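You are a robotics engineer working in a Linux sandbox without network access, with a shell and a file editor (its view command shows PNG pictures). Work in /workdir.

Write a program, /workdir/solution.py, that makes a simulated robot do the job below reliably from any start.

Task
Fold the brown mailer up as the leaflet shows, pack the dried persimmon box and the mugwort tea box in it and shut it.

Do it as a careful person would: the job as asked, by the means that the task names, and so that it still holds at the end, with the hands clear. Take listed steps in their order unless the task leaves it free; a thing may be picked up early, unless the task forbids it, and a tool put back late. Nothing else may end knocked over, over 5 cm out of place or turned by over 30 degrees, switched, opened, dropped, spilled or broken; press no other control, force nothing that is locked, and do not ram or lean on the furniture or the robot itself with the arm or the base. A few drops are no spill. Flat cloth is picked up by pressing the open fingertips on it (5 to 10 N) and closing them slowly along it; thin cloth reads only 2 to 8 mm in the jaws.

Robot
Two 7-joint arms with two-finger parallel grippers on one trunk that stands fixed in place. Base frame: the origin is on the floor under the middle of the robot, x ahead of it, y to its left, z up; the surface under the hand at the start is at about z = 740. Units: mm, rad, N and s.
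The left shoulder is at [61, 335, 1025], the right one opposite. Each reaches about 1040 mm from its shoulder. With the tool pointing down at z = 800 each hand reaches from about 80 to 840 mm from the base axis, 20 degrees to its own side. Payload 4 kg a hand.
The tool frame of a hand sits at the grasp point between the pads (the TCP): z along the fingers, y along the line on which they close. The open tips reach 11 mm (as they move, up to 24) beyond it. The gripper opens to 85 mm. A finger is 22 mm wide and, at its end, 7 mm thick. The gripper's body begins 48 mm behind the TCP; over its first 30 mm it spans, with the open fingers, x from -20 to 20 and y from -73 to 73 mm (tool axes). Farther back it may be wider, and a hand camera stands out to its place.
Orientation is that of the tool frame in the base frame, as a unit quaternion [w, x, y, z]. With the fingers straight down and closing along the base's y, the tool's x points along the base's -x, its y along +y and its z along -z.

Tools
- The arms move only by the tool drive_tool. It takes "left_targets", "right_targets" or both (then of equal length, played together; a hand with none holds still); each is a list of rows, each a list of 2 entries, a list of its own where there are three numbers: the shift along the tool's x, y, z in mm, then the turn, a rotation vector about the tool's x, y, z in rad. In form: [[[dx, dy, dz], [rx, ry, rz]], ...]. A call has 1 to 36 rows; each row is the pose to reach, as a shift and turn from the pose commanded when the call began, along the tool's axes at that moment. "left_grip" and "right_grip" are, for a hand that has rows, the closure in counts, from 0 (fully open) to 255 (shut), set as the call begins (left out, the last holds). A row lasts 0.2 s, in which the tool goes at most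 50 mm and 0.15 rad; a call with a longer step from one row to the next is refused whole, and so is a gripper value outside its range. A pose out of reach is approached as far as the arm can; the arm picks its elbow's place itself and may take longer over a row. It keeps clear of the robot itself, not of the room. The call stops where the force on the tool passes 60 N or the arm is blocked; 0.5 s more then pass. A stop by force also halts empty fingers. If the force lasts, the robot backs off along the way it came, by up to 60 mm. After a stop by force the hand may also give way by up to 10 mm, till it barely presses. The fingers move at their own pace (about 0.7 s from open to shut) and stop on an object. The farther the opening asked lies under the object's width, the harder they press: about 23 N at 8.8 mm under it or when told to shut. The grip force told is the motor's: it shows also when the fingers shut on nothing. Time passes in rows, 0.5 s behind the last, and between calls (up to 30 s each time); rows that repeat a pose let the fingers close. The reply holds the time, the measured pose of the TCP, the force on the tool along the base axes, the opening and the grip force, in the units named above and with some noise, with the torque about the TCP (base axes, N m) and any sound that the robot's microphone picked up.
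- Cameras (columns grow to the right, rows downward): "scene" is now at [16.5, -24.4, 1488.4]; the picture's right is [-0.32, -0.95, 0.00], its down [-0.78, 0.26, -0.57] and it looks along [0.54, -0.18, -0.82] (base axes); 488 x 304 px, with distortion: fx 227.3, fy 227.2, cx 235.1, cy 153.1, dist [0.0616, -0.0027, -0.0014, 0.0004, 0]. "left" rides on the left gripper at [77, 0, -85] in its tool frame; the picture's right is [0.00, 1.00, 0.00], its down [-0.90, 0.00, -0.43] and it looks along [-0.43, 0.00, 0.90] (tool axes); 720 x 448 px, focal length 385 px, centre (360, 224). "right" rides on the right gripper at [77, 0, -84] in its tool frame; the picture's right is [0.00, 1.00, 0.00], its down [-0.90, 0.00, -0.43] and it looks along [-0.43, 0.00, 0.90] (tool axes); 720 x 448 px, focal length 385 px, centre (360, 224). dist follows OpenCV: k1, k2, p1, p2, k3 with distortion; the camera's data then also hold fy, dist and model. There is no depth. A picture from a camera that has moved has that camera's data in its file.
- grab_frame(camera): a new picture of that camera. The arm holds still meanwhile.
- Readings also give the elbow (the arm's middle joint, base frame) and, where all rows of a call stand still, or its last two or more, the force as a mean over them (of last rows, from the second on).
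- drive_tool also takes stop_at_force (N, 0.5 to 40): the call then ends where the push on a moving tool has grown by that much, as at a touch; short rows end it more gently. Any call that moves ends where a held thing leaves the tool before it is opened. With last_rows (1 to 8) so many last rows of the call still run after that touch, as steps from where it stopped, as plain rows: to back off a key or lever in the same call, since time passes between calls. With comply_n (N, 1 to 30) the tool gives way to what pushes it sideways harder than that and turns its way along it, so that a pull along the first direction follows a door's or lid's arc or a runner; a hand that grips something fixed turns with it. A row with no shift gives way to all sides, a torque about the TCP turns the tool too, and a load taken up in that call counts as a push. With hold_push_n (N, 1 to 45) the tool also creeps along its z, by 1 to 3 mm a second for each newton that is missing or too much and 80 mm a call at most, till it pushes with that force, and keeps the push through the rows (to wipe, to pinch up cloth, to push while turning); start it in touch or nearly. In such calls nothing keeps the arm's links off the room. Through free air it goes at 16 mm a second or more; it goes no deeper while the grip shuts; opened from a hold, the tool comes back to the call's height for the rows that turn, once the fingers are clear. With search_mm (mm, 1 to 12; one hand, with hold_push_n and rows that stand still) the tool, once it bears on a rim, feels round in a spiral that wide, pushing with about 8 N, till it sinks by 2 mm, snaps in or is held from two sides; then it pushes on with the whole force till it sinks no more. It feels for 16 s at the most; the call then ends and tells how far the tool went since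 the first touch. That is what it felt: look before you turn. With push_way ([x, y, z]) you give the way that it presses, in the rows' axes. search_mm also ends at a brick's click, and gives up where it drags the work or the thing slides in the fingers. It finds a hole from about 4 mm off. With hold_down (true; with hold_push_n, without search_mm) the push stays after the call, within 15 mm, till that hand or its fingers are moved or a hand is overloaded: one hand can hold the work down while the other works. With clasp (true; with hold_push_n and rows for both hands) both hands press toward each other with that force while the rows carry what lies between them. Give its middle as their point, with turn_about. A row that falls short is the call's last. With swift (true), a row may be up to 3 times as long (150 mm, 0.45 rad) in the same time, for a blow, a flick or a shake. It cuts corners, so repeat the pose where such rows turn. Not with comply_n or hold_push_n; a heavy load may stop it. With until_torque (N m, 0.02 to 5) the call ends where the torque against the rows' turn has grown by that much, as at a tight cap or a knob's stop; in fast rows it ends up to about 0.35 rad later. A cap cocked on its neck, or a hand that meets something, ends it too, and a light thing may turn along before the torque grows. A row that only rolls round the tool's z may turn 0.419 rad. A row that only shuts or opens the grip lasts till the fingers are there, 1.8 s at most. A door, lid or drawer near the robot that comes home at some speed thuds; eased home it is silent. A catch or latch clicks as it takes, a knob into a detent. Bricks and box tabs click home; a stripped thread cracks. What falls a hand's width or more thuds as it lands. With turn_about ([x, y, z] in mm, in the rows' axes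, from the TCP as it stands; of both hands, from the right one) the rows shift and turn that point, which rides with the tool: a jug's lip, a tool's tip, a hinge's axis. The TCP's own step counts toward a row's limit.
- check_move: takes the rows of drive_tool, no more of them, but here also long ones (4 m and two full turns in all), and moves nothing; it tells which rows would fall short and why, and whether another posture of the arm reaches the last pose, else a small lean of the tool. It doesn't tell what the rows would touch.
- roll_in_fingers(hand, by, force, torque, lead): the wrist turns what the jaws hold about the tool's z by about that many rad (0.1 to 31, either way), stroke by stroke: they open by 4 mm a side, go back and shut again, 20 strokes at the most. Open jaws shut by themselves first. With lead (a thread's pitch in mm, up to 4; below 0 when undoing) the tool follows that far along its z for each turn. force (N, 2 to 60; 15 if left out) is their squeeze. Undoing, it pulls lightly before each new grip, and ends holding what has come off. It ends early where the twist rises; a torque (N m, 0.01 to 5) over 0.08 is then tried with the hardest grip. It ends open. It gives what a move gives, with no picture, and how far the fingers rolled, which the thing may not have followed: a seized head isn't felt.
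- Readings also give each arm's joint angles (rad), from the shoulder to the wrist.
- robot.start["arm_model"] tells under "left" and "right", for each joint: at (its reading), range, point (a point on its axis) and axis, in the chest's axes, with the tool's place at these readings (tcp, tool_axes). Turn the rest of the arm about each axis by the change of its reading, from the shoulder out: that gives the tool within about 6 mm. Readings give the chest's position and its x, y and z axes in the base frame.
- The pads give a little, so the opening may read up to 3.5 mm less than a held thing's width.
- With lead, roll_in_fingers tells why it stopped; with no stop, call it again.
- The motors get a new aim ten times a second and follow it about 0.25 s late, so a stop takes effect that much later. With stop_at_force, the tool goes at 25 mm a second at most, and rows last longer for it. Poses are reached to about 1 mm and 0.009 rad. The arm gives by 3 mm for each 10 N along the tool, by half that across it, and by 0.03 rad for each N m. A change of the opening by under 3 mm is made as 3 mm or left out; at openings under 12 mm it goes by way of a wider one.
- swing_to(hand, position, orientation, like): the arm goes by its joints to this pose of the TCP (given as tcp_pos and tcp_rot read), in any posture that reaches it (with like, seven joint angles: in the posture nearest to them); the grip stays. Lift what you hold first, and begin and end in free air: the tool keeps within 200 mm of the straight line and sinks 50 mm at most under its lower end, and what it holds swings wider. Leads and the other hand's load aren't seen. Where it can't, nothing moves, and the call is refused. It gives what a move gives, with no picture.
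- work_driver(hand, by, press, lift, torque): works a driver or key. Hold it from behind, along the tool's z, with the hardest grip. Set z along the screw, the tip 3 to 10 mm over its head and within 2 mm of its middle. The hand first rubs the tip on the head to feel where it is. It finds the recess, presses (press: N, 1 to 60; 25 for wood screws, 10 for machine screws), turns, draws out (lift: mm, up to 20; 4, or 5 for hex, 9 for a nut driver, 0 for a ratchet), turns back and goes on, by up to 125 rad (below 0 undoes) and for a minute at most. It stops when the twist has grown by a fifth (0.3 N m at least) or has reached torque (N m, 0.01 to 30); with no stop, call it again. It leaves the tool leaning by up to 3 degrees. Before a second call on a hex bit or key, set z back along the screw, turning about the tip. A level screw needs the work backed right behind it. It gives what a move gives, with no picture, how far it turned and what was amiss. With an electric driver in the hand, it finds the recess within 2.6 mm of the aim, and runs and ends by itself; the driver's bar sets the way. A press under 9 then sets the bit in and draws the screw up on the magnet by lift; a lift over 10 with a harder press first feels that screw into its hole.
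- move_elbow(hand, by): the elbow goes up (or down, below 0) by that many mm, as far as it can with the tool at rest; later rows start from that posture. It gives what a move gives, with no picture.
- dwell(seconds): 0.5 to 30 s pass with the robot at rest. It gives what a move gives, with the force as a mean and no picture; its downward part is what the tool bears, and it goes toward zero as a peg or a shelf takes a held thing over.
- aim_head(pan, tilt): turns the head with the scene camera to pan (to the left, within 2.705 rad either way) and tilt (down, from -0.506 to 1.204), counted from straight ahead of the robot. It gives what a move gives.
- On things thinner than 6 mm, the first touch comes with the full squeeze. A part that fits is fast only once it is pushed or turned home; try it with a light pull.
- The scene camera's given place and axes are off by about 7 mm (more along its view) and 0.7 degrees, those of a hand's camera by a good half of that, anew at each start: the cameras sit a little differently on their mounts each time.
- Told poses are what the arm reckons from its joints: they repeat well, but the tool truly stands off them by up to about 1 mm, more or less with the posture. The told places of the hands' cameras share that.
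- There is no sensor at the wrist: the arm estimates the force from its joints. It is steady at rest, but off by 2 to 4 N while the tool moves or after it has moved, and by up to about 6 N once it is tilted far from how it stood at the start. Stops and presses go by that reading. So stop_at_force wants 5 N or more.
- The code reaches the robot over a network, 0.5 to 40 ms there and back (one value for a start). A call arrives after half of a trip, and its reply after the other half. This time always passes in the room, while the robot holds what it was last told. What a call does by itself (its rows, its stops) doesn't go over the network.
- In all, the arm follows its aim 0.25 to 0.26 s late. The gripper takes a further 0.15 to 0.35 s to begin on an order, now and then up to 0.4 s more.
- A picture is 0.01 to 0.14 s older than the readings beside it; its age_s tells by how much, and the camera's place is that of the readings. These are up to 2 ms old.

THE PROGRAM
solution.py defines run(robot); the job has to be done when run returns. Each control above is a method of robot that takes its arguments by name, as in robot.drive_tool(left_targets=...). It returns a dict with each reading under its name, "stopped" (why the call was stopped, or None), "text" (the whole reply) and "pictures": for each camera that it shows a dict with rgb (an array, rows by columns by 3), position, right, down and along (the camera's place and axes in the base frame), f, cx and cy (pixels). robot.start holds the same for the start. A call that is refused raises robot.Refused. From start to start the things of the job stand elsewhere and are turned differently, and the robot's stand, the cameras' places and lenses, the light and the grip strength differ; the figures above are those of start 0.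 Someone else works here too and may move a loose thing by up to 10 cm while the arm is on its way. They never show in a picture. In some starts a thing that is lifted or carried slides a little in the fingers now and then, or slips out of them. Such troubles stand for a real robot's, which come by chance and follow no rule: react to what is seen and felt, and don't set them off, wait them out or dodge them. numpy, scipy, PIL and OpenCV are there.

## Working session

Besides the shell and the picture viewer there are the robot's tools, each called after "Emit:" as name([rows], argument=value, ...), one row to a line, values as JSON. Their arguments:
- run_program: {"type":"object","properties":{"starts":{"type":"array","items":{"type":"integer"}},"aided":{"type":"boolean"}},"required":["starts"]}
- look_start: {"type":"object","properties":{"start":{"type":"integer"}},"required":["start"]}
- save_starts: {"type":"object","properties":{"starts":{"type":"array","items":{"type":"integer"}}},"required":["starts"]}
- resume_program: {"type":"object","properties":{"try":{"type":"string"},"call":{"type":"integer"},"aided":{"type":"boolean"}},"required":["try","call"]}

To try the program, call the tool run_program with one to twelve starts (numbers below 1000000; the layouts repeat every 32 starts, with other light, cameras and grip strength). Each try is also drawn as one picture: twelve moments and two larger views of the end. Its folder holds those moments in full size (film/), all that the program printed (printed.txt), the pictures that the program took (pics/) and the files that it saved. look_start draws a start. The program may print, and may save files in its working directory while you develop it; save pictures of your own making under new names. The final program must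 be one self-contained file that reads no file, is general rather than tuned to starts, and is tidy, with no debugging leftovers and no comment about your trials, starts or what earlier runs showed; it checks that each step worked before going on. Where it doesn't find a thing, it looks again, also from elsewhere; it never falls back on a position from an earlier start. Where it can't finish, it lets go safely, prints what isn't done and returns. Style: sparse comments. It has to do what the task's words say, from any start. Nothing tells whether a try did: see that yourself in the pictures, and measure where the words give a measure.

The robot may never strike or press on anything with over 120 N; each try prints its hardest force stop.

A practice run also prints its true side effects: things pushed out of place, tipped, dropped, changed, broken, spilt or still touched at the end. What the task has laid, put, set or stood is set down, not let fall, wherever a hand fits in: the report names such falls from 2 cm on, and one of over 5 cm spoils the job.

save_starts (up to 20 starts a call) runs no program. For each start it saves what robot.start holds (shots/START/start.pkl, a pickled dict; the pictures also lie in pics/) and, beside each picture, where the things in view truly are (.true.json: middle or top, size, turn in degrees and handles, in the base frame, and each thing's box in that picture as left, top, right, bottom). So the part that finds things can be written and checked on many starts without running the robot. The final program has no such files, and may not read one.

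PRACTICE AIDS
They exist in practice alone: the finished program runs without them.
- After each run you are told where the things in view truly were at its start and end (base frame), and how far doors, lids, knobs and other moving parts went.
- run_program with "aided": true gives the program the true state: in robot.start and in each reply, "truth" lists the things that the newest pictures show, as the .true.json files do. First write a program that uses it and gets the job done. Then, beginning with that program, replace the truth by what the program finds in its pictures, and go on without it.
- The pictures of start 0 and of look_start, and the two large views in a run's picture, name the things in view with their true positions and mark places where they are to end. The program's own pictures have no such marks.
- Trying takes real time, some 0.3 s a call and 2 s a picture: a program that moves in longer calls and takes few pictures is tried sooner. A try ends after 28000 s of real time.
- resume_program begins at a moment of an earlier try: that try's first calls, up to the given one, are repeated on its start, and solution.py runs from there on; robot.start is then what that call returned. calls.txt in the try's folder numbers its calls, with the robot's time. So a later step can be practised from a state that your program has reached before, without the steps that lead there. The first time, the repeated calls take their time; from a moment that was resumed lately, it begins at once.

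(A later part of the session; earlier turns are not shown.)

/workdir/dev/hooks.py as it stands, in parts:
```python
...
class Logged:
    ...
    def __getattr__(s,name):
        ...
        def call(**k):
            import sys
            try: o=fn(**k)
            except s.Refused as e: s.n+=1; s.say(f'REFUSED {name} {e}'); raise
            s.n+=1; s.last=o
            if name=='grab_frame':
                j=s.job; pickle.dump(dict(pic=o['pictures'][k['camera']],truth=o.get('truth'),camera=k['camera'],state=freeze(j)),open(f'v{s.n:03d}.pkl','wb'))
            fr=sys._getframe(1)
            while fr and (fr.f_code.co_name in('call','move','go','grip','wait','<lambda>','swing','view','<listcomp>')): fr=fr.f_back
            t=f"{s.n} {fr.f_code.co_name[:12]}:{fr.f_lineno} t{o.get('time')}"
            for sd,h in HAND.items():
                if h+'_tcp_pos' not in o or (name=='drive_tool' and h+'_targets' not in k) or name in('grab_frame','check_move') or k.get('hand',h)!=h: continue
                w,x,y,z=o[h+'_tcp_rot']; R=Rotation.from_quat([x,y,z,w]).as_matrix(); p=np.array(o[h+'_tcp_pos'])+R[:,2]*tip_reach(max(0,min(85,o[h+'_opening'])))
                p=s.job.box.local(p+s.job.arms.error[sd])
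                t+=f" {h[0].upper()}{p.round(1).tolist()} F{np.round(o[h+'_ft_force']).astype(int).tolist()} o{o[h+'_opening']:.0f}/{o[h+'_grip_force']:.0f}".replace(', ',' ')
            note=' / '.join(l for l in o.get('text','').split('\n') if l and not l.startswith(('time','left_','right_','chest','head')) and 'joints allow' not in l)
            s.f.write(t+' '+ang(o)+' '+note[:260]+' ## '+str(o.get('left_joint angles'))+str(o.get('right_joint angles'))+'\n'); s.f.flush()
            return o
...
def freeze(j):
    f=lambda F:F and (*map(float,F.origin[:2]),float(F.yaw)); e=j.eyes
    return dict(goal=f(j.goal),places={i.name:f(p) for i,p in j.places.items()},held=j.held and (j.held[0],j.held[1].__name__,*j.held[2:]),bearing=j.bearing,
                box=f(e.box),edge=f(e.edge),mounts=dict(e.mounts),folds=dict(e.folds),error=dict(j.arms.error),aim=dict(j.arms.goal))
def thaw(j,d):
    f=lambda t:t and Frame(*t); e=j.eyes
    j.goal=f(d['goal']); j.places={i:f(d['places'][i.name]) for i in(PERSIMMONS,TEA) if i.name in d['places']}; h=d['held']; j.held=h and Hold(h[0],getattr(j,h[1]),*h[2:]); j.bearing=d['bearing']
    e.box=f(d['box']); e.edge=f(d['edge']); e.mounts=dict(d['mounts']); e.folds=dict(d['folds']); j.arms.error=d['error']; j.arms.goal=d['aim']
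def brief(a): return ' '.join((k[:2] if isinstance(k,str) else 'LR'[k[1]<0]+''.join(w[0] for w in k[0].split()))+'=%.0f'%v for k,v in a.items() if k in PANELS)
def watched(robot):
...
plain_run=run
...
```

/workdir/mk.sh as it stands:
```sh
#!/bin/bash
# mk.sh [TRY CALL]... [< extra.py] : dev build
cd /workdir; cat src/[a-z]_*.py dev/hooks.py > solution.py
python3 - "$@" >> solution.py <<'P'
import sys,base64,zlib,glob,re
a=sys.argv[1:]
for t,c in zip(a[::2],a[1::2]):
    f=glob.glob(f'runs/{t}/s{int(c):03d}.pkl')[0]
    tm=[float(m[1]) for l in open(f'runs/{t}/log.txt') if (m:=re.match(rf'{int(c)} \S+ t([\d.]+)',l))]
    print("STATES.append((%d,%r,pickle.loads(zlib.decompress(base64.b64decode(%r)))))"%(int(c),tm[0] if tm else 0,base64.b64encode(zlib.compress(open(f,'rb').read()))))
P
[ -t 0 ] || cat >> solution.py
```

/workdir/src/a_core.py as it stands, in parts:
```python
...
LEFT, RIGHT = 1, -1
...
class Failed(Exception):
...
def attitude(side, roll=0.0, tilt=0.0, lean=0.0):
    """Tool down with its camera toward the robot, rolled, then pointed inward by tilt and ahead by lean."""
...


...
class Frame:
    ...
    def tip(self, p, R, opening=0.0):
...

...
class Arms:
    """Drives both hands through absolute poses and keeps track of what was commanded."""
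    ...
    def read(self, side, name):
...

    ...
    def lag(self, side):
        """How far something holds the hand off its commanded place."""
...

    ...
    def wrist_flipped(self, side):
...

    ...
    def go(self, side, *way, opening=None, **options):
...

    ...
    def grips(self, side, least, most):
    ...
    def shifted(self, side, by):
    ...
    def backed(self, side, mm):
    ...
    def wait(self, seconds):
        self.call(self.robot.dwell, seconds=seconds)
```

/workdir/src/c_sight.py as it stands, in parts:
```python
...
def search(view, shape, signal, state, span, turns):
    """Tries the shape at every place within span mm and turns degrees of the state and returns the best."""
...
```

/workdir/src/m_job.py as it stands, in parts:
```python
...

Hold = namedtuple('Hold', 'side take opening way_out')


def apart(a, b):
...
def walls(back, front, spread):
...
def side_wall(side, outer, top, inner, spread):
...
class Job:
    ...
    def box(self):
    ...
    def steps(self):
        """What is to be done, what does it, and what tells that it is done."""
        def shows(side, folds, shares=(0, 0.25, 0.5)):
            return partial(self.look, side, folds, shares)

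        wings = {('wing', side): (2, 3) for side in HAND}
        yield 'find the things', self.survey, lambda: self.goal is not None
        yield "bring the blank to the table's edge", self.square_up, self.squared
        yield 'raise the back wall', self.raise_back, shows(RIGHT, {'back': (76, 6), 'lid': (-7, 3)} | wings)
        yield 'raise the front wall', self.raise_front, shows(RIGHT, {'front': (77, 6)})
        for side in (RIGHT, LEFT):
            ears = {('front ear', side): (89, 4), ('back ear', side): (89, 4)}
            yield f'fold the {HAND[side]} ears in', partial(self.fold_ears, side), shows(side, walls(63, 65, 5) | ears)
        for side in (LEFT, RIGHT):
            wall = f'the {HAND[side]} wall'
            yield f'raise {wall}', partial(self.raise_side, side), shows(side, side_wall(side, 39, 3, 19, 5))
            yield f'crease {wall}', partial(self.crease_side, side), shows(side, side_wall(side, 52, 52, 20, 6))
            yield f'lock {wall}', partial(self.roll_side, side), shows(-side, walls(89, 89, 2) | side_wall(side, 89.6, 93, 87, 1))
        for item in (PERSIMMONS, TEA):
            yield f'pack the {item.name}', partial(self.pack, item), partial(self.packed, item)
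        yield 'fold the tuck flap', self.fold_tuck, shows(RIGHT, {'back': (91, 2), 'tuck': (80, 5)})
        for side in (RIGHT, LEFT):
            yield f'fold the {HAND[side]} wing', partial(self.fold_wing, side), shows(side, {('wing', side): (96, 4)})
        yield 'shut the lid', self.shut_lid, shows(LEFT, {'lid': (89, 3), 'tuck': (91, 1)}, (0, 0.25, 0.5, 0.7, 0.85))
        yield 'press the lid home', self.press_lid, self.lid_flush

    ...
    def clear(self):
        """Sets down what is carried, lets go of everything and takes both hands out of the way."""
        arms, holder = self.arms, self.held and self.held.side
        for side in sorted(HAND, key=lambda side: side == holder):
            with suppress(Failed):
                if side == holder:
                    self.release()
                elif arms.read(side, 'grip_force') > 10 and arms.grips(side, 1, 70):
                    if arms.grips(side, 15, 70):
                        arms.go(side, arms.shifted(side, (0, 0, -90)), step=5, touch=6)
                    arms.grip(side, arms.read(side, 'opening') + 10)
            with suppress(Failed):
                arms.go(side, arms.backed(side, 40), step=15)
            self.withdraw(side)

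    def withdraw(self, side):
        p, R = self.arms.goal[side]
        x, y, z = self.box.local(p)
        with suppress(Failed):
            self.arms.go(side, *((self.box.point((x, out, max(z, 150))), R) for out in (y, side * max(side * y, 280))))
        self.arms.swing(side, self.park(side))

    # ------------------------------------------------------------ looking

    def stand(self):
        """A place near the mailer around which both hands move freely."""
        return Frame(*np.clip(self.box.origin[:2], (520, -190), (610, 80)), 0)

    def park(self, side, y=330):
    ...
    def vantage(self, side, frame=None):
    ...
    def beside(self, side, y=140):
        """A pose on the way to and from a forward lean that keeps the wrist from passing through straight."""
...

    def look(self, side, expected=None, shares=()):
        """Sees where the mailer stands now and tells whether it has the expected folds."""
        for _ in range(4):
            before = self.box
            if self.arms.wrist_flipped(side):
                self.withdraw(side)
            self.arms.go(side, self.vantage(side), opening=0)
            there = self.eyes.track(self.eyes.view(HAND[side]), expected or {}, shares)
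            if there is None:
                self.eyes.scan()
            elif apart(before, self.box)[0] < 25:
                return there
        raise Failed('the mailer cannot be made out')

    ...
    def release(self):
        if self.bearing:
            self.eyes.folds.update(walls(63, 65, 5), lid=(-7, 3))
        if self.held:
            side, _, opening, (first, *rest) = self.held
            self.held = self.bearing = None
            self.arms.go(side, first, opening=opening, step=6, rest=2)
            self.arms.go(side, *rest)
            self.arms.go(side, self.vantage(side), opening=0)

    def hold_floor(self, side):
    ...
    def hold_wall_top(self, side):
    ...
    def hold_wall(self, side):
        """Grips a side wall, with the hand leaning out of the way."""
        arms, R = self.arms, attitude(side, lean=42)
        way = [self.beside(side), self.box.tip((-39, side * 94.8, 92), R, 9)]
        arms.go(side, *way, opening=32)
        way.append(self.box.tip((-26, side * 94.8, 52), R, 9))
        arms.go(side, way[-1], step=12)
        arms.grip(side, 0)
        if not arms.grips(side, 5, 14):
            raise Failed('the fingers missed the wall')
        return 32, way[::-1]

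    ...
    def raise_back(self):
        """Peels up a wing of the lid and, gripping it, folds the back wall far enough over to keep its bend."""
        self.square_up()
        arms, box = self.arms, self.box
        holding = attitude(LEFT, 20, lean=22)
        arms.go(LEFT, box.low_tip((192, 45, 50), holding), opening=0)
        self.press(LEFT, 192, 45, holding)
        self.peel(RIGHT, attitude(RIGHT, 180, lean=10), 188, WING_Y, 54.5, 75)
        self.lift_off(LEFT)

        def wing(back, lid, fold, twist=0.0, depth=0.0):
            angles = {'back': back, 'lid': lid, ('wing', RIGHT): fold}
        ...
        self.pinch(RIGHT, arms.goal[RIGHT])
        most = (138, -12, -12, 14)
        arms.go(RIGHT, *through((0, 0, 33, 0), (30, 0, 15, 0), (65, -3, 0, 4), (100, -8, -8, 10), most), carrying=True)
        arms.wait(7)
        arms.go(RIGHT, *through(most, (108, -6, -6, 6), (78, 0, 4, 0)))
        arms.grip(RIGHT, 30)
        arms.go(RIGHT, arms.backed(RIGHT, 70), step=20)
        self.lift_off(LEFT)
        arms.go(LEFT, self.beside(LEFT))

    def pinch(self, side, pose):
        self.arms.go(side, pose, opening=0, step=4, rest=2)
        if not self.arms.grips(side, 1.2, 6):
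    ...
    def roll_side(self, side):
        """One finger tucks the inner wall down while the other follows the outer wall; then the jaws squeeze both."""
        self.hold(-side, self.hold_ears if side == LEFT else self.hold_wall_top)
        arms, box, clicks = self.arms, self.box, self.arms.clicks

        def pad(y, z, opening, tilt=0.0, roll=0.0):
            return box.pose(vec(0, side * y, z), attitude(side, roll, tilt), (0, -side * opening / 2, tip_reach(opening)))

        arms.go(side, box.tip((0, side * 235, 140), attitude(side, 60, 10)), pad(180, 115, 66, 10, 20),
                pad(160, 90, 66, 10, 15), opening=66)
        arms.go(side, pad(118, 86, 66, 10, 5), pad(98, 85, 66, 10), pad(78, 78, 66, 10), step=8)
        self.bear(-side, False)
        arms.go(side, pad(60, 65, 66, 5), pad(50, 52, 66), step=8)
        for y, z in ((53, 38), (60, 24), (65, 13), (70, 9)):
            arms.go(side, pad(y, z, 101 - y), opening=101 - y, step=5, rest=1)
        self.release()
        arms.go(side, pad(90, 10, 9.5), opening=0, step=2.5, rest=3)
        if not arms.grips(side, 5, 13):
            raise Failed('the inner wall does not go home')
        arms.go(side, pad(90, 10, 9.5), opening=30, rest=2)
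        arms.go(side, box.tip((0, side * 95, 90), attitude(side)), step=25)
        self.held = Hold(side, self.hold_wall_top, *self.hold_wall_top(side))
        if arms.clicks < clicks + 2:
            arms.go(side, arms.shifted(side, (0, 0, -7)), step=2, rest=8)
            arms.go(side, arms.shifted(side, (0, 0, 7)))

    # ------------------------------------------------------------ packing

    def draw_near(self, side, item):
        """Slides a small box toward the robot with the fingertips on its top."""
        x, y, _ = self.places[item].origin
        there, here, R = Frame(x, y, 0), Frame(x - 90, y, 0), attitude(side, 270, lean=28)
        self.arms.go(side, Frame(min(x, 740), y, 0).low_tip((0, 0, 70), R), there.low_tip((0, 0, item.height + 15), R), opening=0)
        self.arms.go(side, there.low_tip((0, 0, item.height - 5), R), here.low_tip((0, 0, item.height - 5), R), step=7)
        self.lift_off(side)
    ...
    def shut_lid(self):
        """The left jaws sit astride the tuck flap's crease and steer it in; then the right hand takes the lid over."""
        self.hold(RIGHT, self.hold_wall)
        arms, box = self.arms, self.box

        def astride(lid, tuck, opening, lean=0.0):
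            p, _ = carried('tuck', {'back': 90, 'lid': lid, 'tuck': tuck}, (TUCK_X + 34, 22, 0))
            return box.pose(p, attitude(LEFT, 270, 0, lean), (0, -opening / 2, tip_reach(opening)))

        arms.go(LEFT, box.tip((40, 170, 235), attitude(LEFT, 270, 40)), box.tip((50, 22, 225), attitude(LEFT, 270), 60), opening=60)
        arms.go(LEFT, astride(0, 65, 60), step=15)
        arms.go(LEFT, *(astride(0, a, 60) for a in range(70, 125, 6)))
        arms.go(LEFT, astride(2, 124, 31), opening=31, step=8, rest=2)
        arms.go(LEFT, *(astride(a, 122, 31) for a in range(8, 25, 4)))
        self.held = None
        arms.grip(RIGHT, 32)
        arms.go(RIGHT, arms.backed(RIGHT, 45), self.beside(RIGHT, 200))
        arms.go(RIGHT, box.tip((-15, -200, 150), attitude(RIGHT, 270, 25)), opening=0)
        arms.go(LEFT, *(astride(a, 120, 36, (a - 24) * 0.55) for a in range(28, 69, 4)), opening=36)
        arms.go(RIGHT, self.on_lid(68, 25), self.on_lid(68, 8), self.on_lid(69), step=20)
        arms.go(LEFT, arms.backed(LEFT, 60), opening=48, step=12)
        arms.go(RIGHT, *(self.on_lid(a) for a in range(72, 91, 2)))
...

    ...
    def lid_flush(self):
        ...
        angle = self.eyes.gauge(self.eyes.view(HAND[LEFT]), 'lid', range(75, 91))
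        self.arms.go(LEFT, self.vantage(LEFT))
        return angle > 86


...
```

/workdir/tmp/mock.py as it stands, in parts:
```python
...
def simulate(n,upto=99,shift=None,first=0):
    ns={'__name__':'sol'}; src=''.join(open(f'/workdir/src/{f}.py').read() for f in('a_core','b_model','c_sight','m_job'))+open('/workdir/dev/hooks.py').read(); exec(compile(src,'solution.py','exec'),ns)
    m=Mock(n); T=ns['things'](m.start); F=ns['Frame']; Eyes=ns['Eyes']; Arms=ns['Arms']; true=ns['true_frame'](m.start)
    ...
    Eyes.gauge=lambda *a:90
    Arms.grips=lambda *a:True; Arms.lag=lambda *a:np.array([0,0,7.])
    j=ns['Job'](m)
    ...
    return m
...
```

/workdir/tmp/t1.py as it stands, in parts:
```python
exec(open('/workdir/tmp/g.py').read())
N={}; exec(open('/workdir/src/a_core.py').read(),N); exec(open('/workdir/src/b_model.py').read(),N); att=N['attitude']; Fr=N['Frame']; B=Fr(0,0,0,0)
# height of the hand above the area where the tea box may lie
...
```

```bash
cd /workdir; python3 - <<'P'
s=open('src/m_job.py').read()
a=s.index("        self.release()\n        arms.go(side, pad(90, 10, 9.5), opening=0"); b=s.index("    # ------------------------------------------------------------ packing")
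s=s[:a]+'''        self.release()
        arms.go(side, pad(90, 10, 9.5), opening=0, step=2.5, rest=3)
        if arms.wait_till(lambda: arms.grips(side, 5, 10.5)):
            arms.go(side, pad(90, -8, 9.5), step=3, rest=2)
            arms.wait_till(partial(self.tabs_home, side))
            arms.go(side, arms.shifted(side, (0, 0, arms.lag(side)[2])), step=4)
        if not self.tabs_home(side):
            arms.go(side, pad(30, 14, 85), opening=85, step=12)
            raise Failed('the tabs do not click home')
        arms.go(side, arms.goal[side], opening=30, rest=2)
        arms.go(side, box.tip((0, side * 95, 90), attitude(side)), step=25)
        self.held = Hold(side, self.hold_wall_top, *self.hold_wall_top(side))

    def tabs_home(self, side):
        """Each wall has two tabs, and the left wall comes first."""
        return self.arms.clicks >= (2 if side == LEFT else 4)

    def locked(self, side):
        upright = self.look(-side, walls(89, 89, 2) | side_wall(side, 89.6, 93, 87, 1), SHARES)
        return upright and self.tabs_home(side)

'''+s[b:]
s=s.replace("arms, box, clicks = self.arms, self.box, self.arms.clicks","arms, box = self.arms, self.box")
s=s.replace("shows(-side, walls(89, 89, 2) | side_wall(side, 89.6, 93, 87, 1))","partial(self.locked, side)")
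s=s.replace("def shows(side, folds, shares=(0, 0.25, 0.5)):\n            return partial(self.look, side, folds, shares)","def shows(side, folds, shares=SHARES):\n            return partial(self.look, side, folds, shares)")
s=s.replace("Hold = namedtuple('Hold', 'side take opening way_out')\n","Hold = namedtuple('Hold', 'side take opening way_out')\nSHARES = (0, 0.25, 0.5)\n")
s=s.replace('"""One finger tucks the inner wall down while the other follows the outer wall; then the jaws squeeze both."""','"""One finger tucks the inner wall down; the jaws then squeeze it to the outer wall and push its tabs home."""')
s=s.replace("""            if self.arms.wrist_flipped(side):
                self.withdraw(side)
            self.arms.go(side, self.vantage(side), opening=0)
            there""","""            self.stand_by(side)
            there""")
s=s.replace("""            self.arms.go(side, *rest)
            self.arms.go(side, self.vantage(side), opening=0)
""","""            self.arms.go(side, *rest)
            self.stand_by(side)
""")
s=s.replace("""    def look(self, side, expected""","""    def stand_by(self, side):
        if self.arms.wrist_flipped(side):
            self.withdraw(side)
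        self.arms.go(side, self.vantage(side), opening=0)

    def look(self, side, expected""")
s=s.replace("""        arms.go(RIGHT, arms.backed(RIGHT, 45), self.beside(RIGHT, 200))
        arms.go(RIGHT, box.tip((-15, -200, 150), attitude(RIGHT, 270, 25)), opening=0)
""","""        arms.go(RIGHT, arms.backed(RIGHT, 45), self.beside(RIGHT, 200))
        self.stand_by(RIGHT)
        arms.go(RIGHT, box.tip((-15, -200, 150), attitude(RIGHT, 270, 25)))
""")
s=s.replace("""        arms.go(LEFT, self.beside(LEFT))

    def pinch""","""        arms.go(LEFT, self.beside(LEFT))
        self.stand_by(LEFT)

    def pinch""")
s=s.replace("""        self.arms.go(LEFT, self.vantage(LEFT))
        return angle""","""        self.stand_by(LEFT)
        return angle""")
open('src/m_job.py','w').write(s)
s=open('src/a_core.py').read()
s=s.rstrip('\n')+'''

    def wait_till(self, done, seconds=20):
        """Card gives way slowly, so a push is kept up till it has worked."""
        for _ in range(seconds // 2):
            if done():
                break
            self.wait(2)
        return done()
''' if False else s.replace('''        self.call(self.robot.dwell, seconds=seconds)
''','''        self.call(self.robot.dwell, seconds=seconds)

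    def wait_till(self, done, seconds=20):
        """Card gives way slowly, so a push is kept up till it has worked."""
        for _ in range(seconds // 2):
            if done():
                break
            self.wait(2)
        return done()
''')
open('src/a_core.py','w').write(s)
s=open('dev/hooks.py').read()
s=s.replace("'wait','<lambda>'","'wait','wait_till','stand_by','<lambda>'")
s=s.replace("aim=dict(j.arms.goal))","aim=dict(j.arms.goal),clicks=j.arms.clicks)")
s=s.replace("j.arms.goal=d['aim']","j.arms.goal=d['aim']; j.arms.clicks=d.get('clicks',0 if d.get('step',0)<9 else 2 if d['step']<12 else 4)")
open('dev/hooks.py','w').write(s)
P
grep -n "wait_till" src/*.py; sed -i 's/Arms.grips=lambda \*a:True;/Arms.grips=lambda *a:True; ns["Job"].tabs_home=lambda *a:True;/' tmp/mock.py; python3 tmp/mock.py 99 0 3 2>&1 | tail; for r in runs/056*; do python3 tmp/jj.py $(basename $r); done | cut -c1-170
```

```text
src/a_core.py:212:    def wait_till(self, done, seconds=20):
src/m_job.py:427:        if arms.wait_till(lambda: arms.grips(side, 5, 10.5)):
src/m_job.py:429:            arms.wait_till(partial(self.tabs_home, side))
start 0
calls 259 time 598
start 3
calls 259 time 600
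056_start32
056_start34
   246 look:653 -> 251 hold_wall:776 R [0.094, 0.276, 0.237, 2.0, -0.754, 0.82, 0.627] [1.602, 0.85, 1.189, 2.409, 0.747, -0.414, 1.562]
   259 withdraw:628 -> 260 withdraw:629 R [1.567, 0.681, 1.361, 2.534, 0.841, -0.469, 1.742] [-0.073, 0.541, -0.063, 1.295, 0.033, 1.306, -1.559]
056_start38
   248 look:653 -> 253 hold_wall:776 R [-0.143, 0.387, 0.045, 1.822, -0.668, 0.874, 0.593] [1.384, 0.864, 1.18, 2.356, 0.812, -0.529, 1.641]
   254 hold_wall:778 -> 274 shut_lid:1095 R [1.323, 1.009, 1.129, 2.335, 0.712, -0.635, 1.653] [0.197, 0.456, -0.056, 1.772, 0.169, 0.855, 2.573]
056_start39
056_start40
056_start41
056_start42
056_start43
   242 look:653 -> 247 hold_wall:776 R [-0.098, 0.387, -0.016, 1.822, -0.639, 0.82, 0.499] [1.494, 0.946, 1.255, 2.288, 0.988, -0.522, 1.358]
   268 shut_lid:1095 -> 269 shut_lid:1096 R [1.011, 0.682, 1.117, 1.772, 2.519, -1.016, 0.098] [0.702, 1.262, 1.782, 1.597, 1.67, -2.047, -3.061]
   274 withdraw:628 -> 275 withdraw:629 R [0.552, 1.045, 1.588, 1.511, 1.888, -1.909, -3.009] [0.007, 0.654, 0.072, 1.093, -0.038, 1.391, -1.513]
056_start45
056_start46
056_start48
   254 hold_wall:778 -> 275 shut_lid:1095 R [0.689, 0.703, 0.021, 2.204, 2.337, 0.543, 0.237] [1.025, 0.714, 1.129, 1.731, 2.496, -1.049, 0.093]
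   275 shut_lid:1095 -> 276 shut_lid:1096 R [1.025, 0.714, 1.129, 1.731, 2.496, -1.049, 0.093] [0.731, 1.196, 1.684, 1.571, 1.719, -1.943, -3.061]
   282 withdraw:628 -> 283 withdraw:629 R [0.574, 1.052, 1.581, 1.489, 1.871, -1.904, -2.997] [0.003, 0.667, 0.017, 1.068, -0.009, 1.401, -1.559]
056_start5
```

```bash
cd /workdir; python3 - <<'P'
import re,json,glob
for r in sorted(glob.glob('runs/05[46]_*')):
    L=[l for l in open(r+'/log.txt') if '##' in l]
    for a,b in zip(L,L[1:]):
        if re.search(r'hold_wall:\d+ \S+ [LR]\[-[34]\d\.\d -?9',b):
            i=0 if ' L[' in b else 1
            q=lambda l:json.loads(re.findall(r'\[[^\]]*\]',l.split('##')[1])[i])
            sg=[1,1,1,1,1,1,1] if i else [-1,1,-1,1,-1,1,1]
            f=lambda l:' '.join('%5.2f'%(v*s) for v,s in zip(q(l),sg))
            print(r[5:].ljust(12),b.split()[0],'LR'[i],re.search(r'M\[(\d+, -?\d+)',b)[1].ljust(9),f(a),'->',f(b))
P
```

```text
054_start1   189 R 519, 36   -0.26  0.34 -0.40  1.94 -0.48  0.66  0.27 ->  0.62  0.61 -0.37  2.24  1.90  0.75  0.58Traceback (most recent call last):
  File "<stdin>", line 10, in <module>
  File "<stdin>", line 9, in <lambda>
  File "<stdin>", line 7, in <lambda>
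IndexError: list index out of range
```

```bash
cd /workdir; python3 - <<'P'
import re,json,glob
for r in sorted(glob.glob('runs/05[46]_*')):
    L=[l for l in open(r+'/log.txt') if '##' in l and 'None' not in l.split('##')[1]]
    for a,b in zip(L,L[1:]):
        if re.search(r'hold_wall:\d+ \S+ [LR]\[-[34]\d\.\d -?9',b):
            i=0 if ' L[' in b else 1
            q=lambda l:json.loads(re.findall(r'\[[^\]]*\]',l.split('##')[1])[i])
            sg=[1,1,1,1,1,1,1] if i else [-1,1,-1,1,-1,1,1]
            f=lambda l:' '.join('%5.2f'%(v*s) for v,s in zip(q(l),sg))
            print(r[5:].ljust(12),b.split()[0],'LR'[i],re.search(r'M\[(\d+, -?\d+)',b)[1].ljust(9),f(a),'->',f(b))
P
```

```text
054_start1   189 R 519, 36   -0.26  0.34 -0.40  1.94 -0.48  0.66  0.27 ->  0.62  0.61 -0.37  2.24  1.90  0.75  0.58
054_start1   206 R 518, 38   -0.39  0.36 -0.57  1.94 -0.37  0.62  0.16 ->  0.47  0.67 -0.58  2.23  1.87  0.88  0.63
054_start1   228 L 519, 40    0.45  0.23  0.37  2.09  0.59  0.65  0.41 -> -0.53  0.58  0.41  2.37 -1.91  0.81  0.44
054_start1   270 R 520, 40   -0.26  0.34 -0.41  1.94 -0.48  0.65  0.25 ->  0.60  0.62 -0.40  2.22  1.86  0.78  0.60
054_start12  198 R 515, -5   -0.37  0.32 -0.38  1.97 -0.52  0.70  0.40 ->  0.53  0.58 -0.38  2.35  2.04  0.76  0.47
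054_start12  220 L 515, -5    0.29  0.22  0.35  2.10  0.59  0.59  0.29 -> -0.70  0.59  0.32  2.26 -1.75  0.79  0.52
054_start12  266 R 515, -7   -0.15  0.29 -0.10  1.98 -0.65  0.75  0.52 ->  0.80  0.55 -0.03  2.37  2.14  0.60  0.31
054_start17  195 R 518, -55  -0.67  0.38 -0.62  1.93 -0.37  0.72  0.37 ->  0.17  0.64 -0.68  2.43  2.12  0.90  0.54
054_start17  226 L 518, -55  -0.52  0.63  0.59  2.06 -1.44  0.87  0.87 -> -0.62  0.68  0.53  2.13 -1.67  0.94  0.63
054_start17  268 R 518, -54  -0.47  0.33 -0.35  1.94 -0.52  0.78  0.51 ->  0.40  0.56 -0.39  2.44  2.21  0.76  0.38
054_start25  197 R 518, 38   -0.23  0.31 -0.37  1.98 -0.51  0.63  0.25 ->  0.68  0.61 -0.32  2.21  1.82  0.74  0.59
054_start25  214 R 518, 40   -0.35  0.33 -0.53  1.98 -0.41  0.60  0.15 ->  0.53  0.66 -0.54  2.21  1.82  0.88  0.62
054_start25  240 L 518, 40    0.51  0.26  0.44  2.05  0.55  0.67  0.40 -> -0.43  0.60  0.51  2.38 -1.95  0.86  0.46
054_start25  282 R 518, 39   -0.22  0.30 -0.36  1.98 -0.51  0.63  0.25 ->  0.68  0.61 -0.33  2.22  1.82  0.76  0.57
054_start3   189 R 569, -55  -0.41  0.41 -0.33  1.81 -0.47  0.78  0.41 ->  0.35  0.58 -0.33  2.31  2.18  0.66  0.51
054_start3   220 L 569, -54  -0.44  0.67  0.56  1.96 -1.45  0.81  1.02 -> -0.53  0.70  0.50  2.05 -1.72  0.86  0.74
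054_start3   266 R 568, -55  -0.48  0.43 -0.43  1.81 -0.42  0.77  0.37 ->  0.23  0.62 -0.51  2.31  2.13  0.76  0.58
054_start4   189 R 515, -38  -0.42  0.34 -0.34  1.92 -0.52  0.78  0.49 ->  0.45  0.55 -0.34  2.42  2.21  0.71  0.39
054_start4   220 L 514, -38  -0.52  0.61  0.58  2.09 -1.43  0.86  0.85 -> -0.61  0.68  0.55  2.16 -1.66  0.96  0.61
054_start4   262 R 514, -39  -0.50  0.35 -0.43  1.93 -0.48  0.76  0.46 ->  0.35  0.58 -0.49  2.42  2.14  0.80  0.46
056_start32  189 R 517, -20  -0.46  0.33 -0.45  1.97 -0.49  0.71  0.39 ->  0.41  0.60 -0.50  2.37  2.03  0.83  0.50
056_start32  211 L 517, -20   0.20  0.23  0.28  2.08  0.59  0.59  0.27 -> -0.79  0.59  0.22  2.23 -1.74  0.73  0.53
056_start32  253 R 517, -20  -0.29  0.30 -0.23  1.97 -0.59  0.74  0.48 ->  0.64  0.55 -0.20  2.37  2.10  0.66  0.39
056_start34  187 R 518, -16  -0.13  0.28 -0.05  1.99 -0.67  0.76  0.53 ->  0.83  0.54  0.03  2.37  2.15  0.56  0.28
056_start34  209 L 516, -17   0.02  0.23  0.05  2.07  0.68  0.65  0.38 -> -1.02  0.57 -0.12  2.26 -1.81  0.54  0.45
056_start34  251 R 516, -14   0.09  0.28  0.24  2.00 -0.75  0.82  0.63 ->  1.60  0.85  1.19  2.41  0.75 -0.41  1.56
056_start34  264 R 512, -13   0.07  0.55 -0.82  2.15  1.38  0.73  1.22 ->  0.23  0.69 -0.77  2.37  2.02  0.98  0.60
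056_start34  277 R 503, -22   0.08  0.53 -0.82  2.19  1.38  0.74  1.15 ->  0.27  0.68 -0.76  2.39  1.97  1.01  0.55
056_start34  290 R 494, -35   0.17  0.57 -0.81  2.33  1.70  0.84  0.78 ->  0.26  0.69 -0.80  2.43  1.95  1.05  0.51
056_start38  189 R 568, -53  -0.39  0.41 -0.30  1.80 -0.49  0.80  0.44 ->  0.34  0.58 -0.33  2.32  2.23  0.65  0.49
056_start38  211 L 568, -52  -0.01  0.33  0.14  1.93  0.56  0.61  0.17 -> -0.92  0.63 -0.03  2.06 -1.61  0.56  0.71
056_start38  253 R 567, -53  -0.14  0.39  0.04  1.82 -0.67  0.87  0.59 ->  1.38  0.86  1.18  2.36  0.81 -0.53  1.64
056_start40  195 R 518, -5   -0.38  0.33 -0.41  1.95 -0.50  0.70  0.38 ->  0.47  0.60 -0.45  2.34  2.03  0.79  0.50
056_start40  217 L 517, -3    0.10  0.20  0.12  2.10  0.67  0.62  0.36 -> -0.94  0.56 -0.00  2.26 -1.75  0.61  0.47
056_start40  259 R 518, -4   -0.21  0.32 -0.18  1.94 -0.61  0.76  0.48 ->  0.70  0.55 -0.14  2.35  2.12  0.62  0.38
056_start41  226 R 517, -4   -0.59  0.38 -0.69  1.95 -0.32  0.65  0.20 ->  0.29  0.68 -0.72  2.33  1.97  0.96  0.61
056_start41  248 L 517, -4    0.52  0.27  0.63  2.09  0.44  0.54  0.14 -> -0.50  0.66  0.59  2.25 -1.77  0.95  0.55
056_start41  290 R 518, -5   -0.47  0.34 -0.52  1.96 -0.44  0.68  0.32 ->  0.38  0.63 -0.58  2.33  1.99  0.87  0.56
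056_start42  183 R 517, -4   -0.42  0.29 -0.45  2.01 -0.51  0.65  0.33 ->  0.52  0.61 -0.46  2.32  1.92  0.83  0.51
056_start42  205 L 517, -5    0.00  0.24 -0.01  2.04  0.69  0.70  0.45 -> -1.04  0.56 -0.21  2.30 -1.98  0.48  0.33
056_start42  247 R 517, -6   -0.23  0.26 -0.22  2.02 -0.61  0.69  0.42 ->  0.74  0.56 -0.15  2.33  1.98  0.67  0.40
056_start43  183 R 568, -13  -0.30  0.41 -0.30  1.82 -0.48  0.75  0.35 ->  0.49  0.59 -0.27  2.25  2.08  0.64  0.54
056_start43  205 L 567, -13   0.16  0.33  0.23  1.93  0.55  0.64  0.24 -> -0.74  0.61  0.11  2.14 -1.77  0.61  0.62
056_start43  247 R 568, -15  -0.10  0.39 -0.02  1.82 -0.64  0.82  0.50 ->  1.49  0.95  1.25  2.29  0.99 -0.52  1.36
056_start43  279 R 555, -15   0.08  0.57 -0.72  2.07  1.32  0.69  1.33 ->  0.24  0.67 -0.64  2.28  2.02  0.86  0.66
056_start45  206 R 518, -1   -0.58  0.37 -0.69  1.96 -0.32  0.63  0.17 ->  0.33  0.68 -0.71  2.30  1.92  0.96  0.61
056_start45  228 L 517, -1    0.54  0.30  0.63  2.05  0.41  0.58  0.17 -> -0.45  0.66  0.60  2.28 -1.83  0.94  0.55
056_start45  270 R 525, 4    -0.43  0.33 -0.51  1.98 -0.45  0.64  0.25 ->  0.49  0.63 -0.49  2.28  1.91  0.83  0.56
056_start45  284 R 536, 1     0.21  0.57 -0.73  2.07  1.30  0.75  1.23 ->  0.39  0.67 -0.63  2.27  1.91  0.91  0.62
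056_start45  297 R 537, 1     0.24  0.55 -0.67  2.08  1.29  0.71  1.25 ->  0.43  0.65 -0.57  2.27  1.92  0.87  0.61
056_start45  311 R 551, -4    0.14  0.57 -0.74  2.07  1.32  0.72  1.31 ->  0.31  0.67 -0.65  2.28  1.99  0.87  0.65
056_start46  197 R 570, -6   -0.31  0.42 -0.35  1.80 -0.44  0.74  0.30 ->  0.43  0.62 -0.37  2.22  2.03  0.68  0.62
056_start46  219 L 570, -5    0.17  0.33  0.22  1.94  0.56  0.65  0.27 -> -0.74  0.60  0.09  2.16 -1.80  0.60  0.59
056_start46  261 R 570, -4   -0.17  0.41 -0.14  1.79 -0.57  0.79  0.43 ->  0.67  0.58 -0.03  2.23  2.16  0.51  0.44
056_start48  189 R 572, -4   -0.30  0.43 -0.34  1.79 -0.46  0.74  0.32 ->  0.46  0.61 -0.31  2.21  2.05  0.64  0.59
056_start48  211 L 572, -2    0.22  0.33  0.28  1.93  0.52  0.64  0.23 -> -0.66  0.61  0.19  2.15 -1.79  0.65  0.62
056_start48  253 R 572, -4   -0.11  0.40 -0.07  1.80 -0.61  0.80  0.45 ->  0.78  0.58  0.11  2.23  2.20  0.44  0.36
056_start48  287 R 558, -3    0.11  0.59 -0.72  2.03  1.32  0.71  1.34 ->  0.29  0.67 -0.60  2.24  2.00  0.83  0.67
056_start5   189 R 518, -2   -0.27  0.32 -0.27  1.95 -0.57  0.73  0.43 ->  0.63  0.56 -0.24  2.34  2.06  0.68  0.43
056_start5   211 L 518, -2   -0.12  0.20 -0.15  2.11  0.74  0.67  0.45 -> -1.31  0.61 -0.53  2.29 -1.92  0.33  0.27
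056_start5   253 R 518, -1   -0.06  0.30 -0.01  1.95 -0.67  0.78  0.53 ->  0.91  0.55  0.13  2.35  2.22  0.51  0.24
```

```bash
cd /workdir; python3 - <<'P'
s=open('src/m_job.py').read()
s=s.replace('''        """Grips a side wall, with the hand leaning out of the way."""
        arms, R = self.arms, attitude(side, lean=42)
''','''        """Grips a side wall, with the hand leaning out of the way."""
        self.withdraw(side)
        arms, R = self.arms, attitude(side, lean=42)
''')
open('src/m_job.py','w').write(s)
P
cat > run1.py <<'E'
_go=Arms.go; weak={1:1,-1:1}
def go(a,side,*way,opening=None,**o):
    if o.get('step')==2.5 and weak[side]: weak[side]-=1; opening=21
    return _go(a,side,*way,opening=opening,**o)
Arms.go=go
def stop(*a): raise SystemExit
Job.fold_tuck=stop
def run(robot):
    try: plain_run(watched(robot))
    except SystemExit: pass
E
./mk.sh 056_start45 134 056_start34 122 < run1.py
```

```text
(no output)
```

Emit:
resume_program(try="056_start45", call=134, aided=true)

```text
start 45: the program ran to its end; ended at 703 s after 145 calls; force stops 0; side effects: none; picture: runs/061_start45/film.png
truly, at the start (base frame, mm): brown mailer middle [582.0, -52.0, 741.0], turned -91.0 degrees; dried persimmon box middle [680.0, 295.0, 750.0], turned -90.0 degrees; brown mailer inside top [586.0, -52.0, 743.0], turned -91.0 degrees; mugwort tea box middle [677.0, -338.0, 749.0], turned -88.0 degrees; brown mailer right inner wall middle [578.0, -252.0, 741.0], turned to 0.0 degrees (shut 90.0, open 0.0); brown mailer right wall top middle [579.0, -217.0, 741.0], turned to 0.0 degrees (shut 90.0, open 0.0); brown mailer right front ear middle [490.0, -172.0, 741.0], turned to -0.0 degrees (shut 90.0, open 0.0); brown mailer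 right outer wall middle [579.0, -182.0, 741.0], turned to -0.0 degrees (shut 90.0, open 0.0); brown mailer right back ear middle [669.0, -175.0, 741.0], turned to 0.0 degrees (shut 90.0, open 0.0); brown mailer left front ear middle [495.0, 70.0, 741.0], turned to -0.0 degrees (shut 90.0, open 0.0); brown mailer front wall middle [491.0, -51.0, 741.0], turned to 0.0 degrees (shut 90.0, open 0.0); brown mailer left wall top middle [585.0, 112.0, 741.0], turned to 0.0 degrees (shut 90.0, open 0.0); brown mailer left inner wall middle [585.0, 147.0, 741.0], turned to 0.0 degrees (shut 90.0, open 0.0); brown mailer left outer wall middle [584.0, 78.0, 741.0], turned to -0.0 degrees (shut 90.0, open 0.0); brown mailer right lid wing middle [760.0, -166.0, 741.0], turned to 0.0 degrees (shut 90.0, open 0.0); brown mailer back wall middle [672.0, -54.0, 741.0], turned to -0.0 degrees (shut 90.0, open 0.0)
truly, at the end (base frame, mm): brown mailer middle [524.0, -81.0, 742.0], turned -86.0 degrees; dried persimmon box middle [680.0, 295.0, 750.0], turned -90.0 degrees; brown mailer inside top [528.0, -81.0, 743.0], turned -86.0 degrees; mugwort tea box middle [677.0, -338.0, 749.0], turned -88.0 degrees; brown mailer left lid wing middle [610.0, 36.0, 857.0], turned to 0.1 degrees (shut 90.0, open 0.0); brown mailer right lid wing middle [626.0, -184.0, 858.0], turned to 2.0 degrees (shut 90.0, open 0.0); brown mailer right inner wall middle [539.0, -280.0, 742.0], turned to 0.0 degrees (shut 90.0, open 0.0); brown mailer left wall top middle [513.0, 77.0, 757.0], turned to 110.0 degrees (shut 90.0, open 0.0); brown mailer left back ear middle [560.0, 17.0, 778.0], turned to 90.0 degrees (shut 90.0, open 0.0); brown mailer right wall top middle [536.0, -245.0, 741.0], turned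 to 0.0 degrees (shut 90.0, open 0.0); brown mailer left inner wall middle [515.0, 45.0, 754.0], turned to 69.5 degrees (shut 90.0, open 0.0); brown mailer tuck flap middle [644.0, -72.0, 938.0], turned to 0.0 degrees (shut 90.0, open 0.0); brown mailer left outer wall middle [515.0, 48.0, 748.0], turned to 11.1 degrees (shut 90.0, open 0.0); brown mailer right back ear middle [573.0, -173.0, 778.0], turned to 90.1 degrees (shut 90.0, open 0.0); brown mailer left front ear middle [476.0, 11.0, 778.0], turned to 90.0 degrees (shut 90.0, open 0.0); brown mailer right outer wall middle [534.0, -211.0, 742.0], turned to -0.0 degrees (shut 90.0, open 0.0)
truly, parts that move: brown mailer right inner wall turns from 90 (shut) to 0 (open) degrees: 0 at the start, 0 to 0 on the way, 0 at the end; brown mailer right wall top turns from 90 (shut) to 0 (open) degrees: 0 at the start, 0 to 0 on the way, 0 at the end; brown mailer right front ear turns from 90 (shut) to 0 (open) degrees: -0 at the start, -0 to 102.2 on the way, 90.2 at the end; brown mailer right outer wall turns from 90 (shut) to 0 (open) degrees: -0 at the start, -0 to 0.4 on the way, -0 at the end; brown mailer right back ear turns from 90 (shut) to 0 (open) degrees: 0 at the start, 0 to 100.6 on the way, 90.1 at the end; brown mailer left front ear turns from 90 (shut) to 0 (open) degrees: -0 at the start, -0 to 97.3 on the way, 90 at the end; brown mailer front wall turns from 90 (shut) to 0 (open) degrees: 0 at the start, 0 to 92.3 on the way, 74.4 at the end; brown mailer left wall top turns from 90 (shut) to 0 (open) degrees: 0 at the start, 0 to 119.8 on the way, 110 at the end
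157 lock the left wall FAILED the tabs do not click home
165 lock the left wall NOT DONE
195 lock the left wall FAILED the tabs do not click home
205 lock the left wall NOT DONE
235 lock the left wall FAILED the tabs do not click home
243 lock the left wall NOT DONE
273 lock the left wall FAILED the tabs do not click home
Gave up, since the tabs do not click home. Not done: lock the left wall; raise the right wall; crease the right wall; lock the right wall; pack the dried persimmon box; pack the mugwort tea box; fold the tuck flap; fold the right wing; fold the left wing; shut the lid; press the lid home
```

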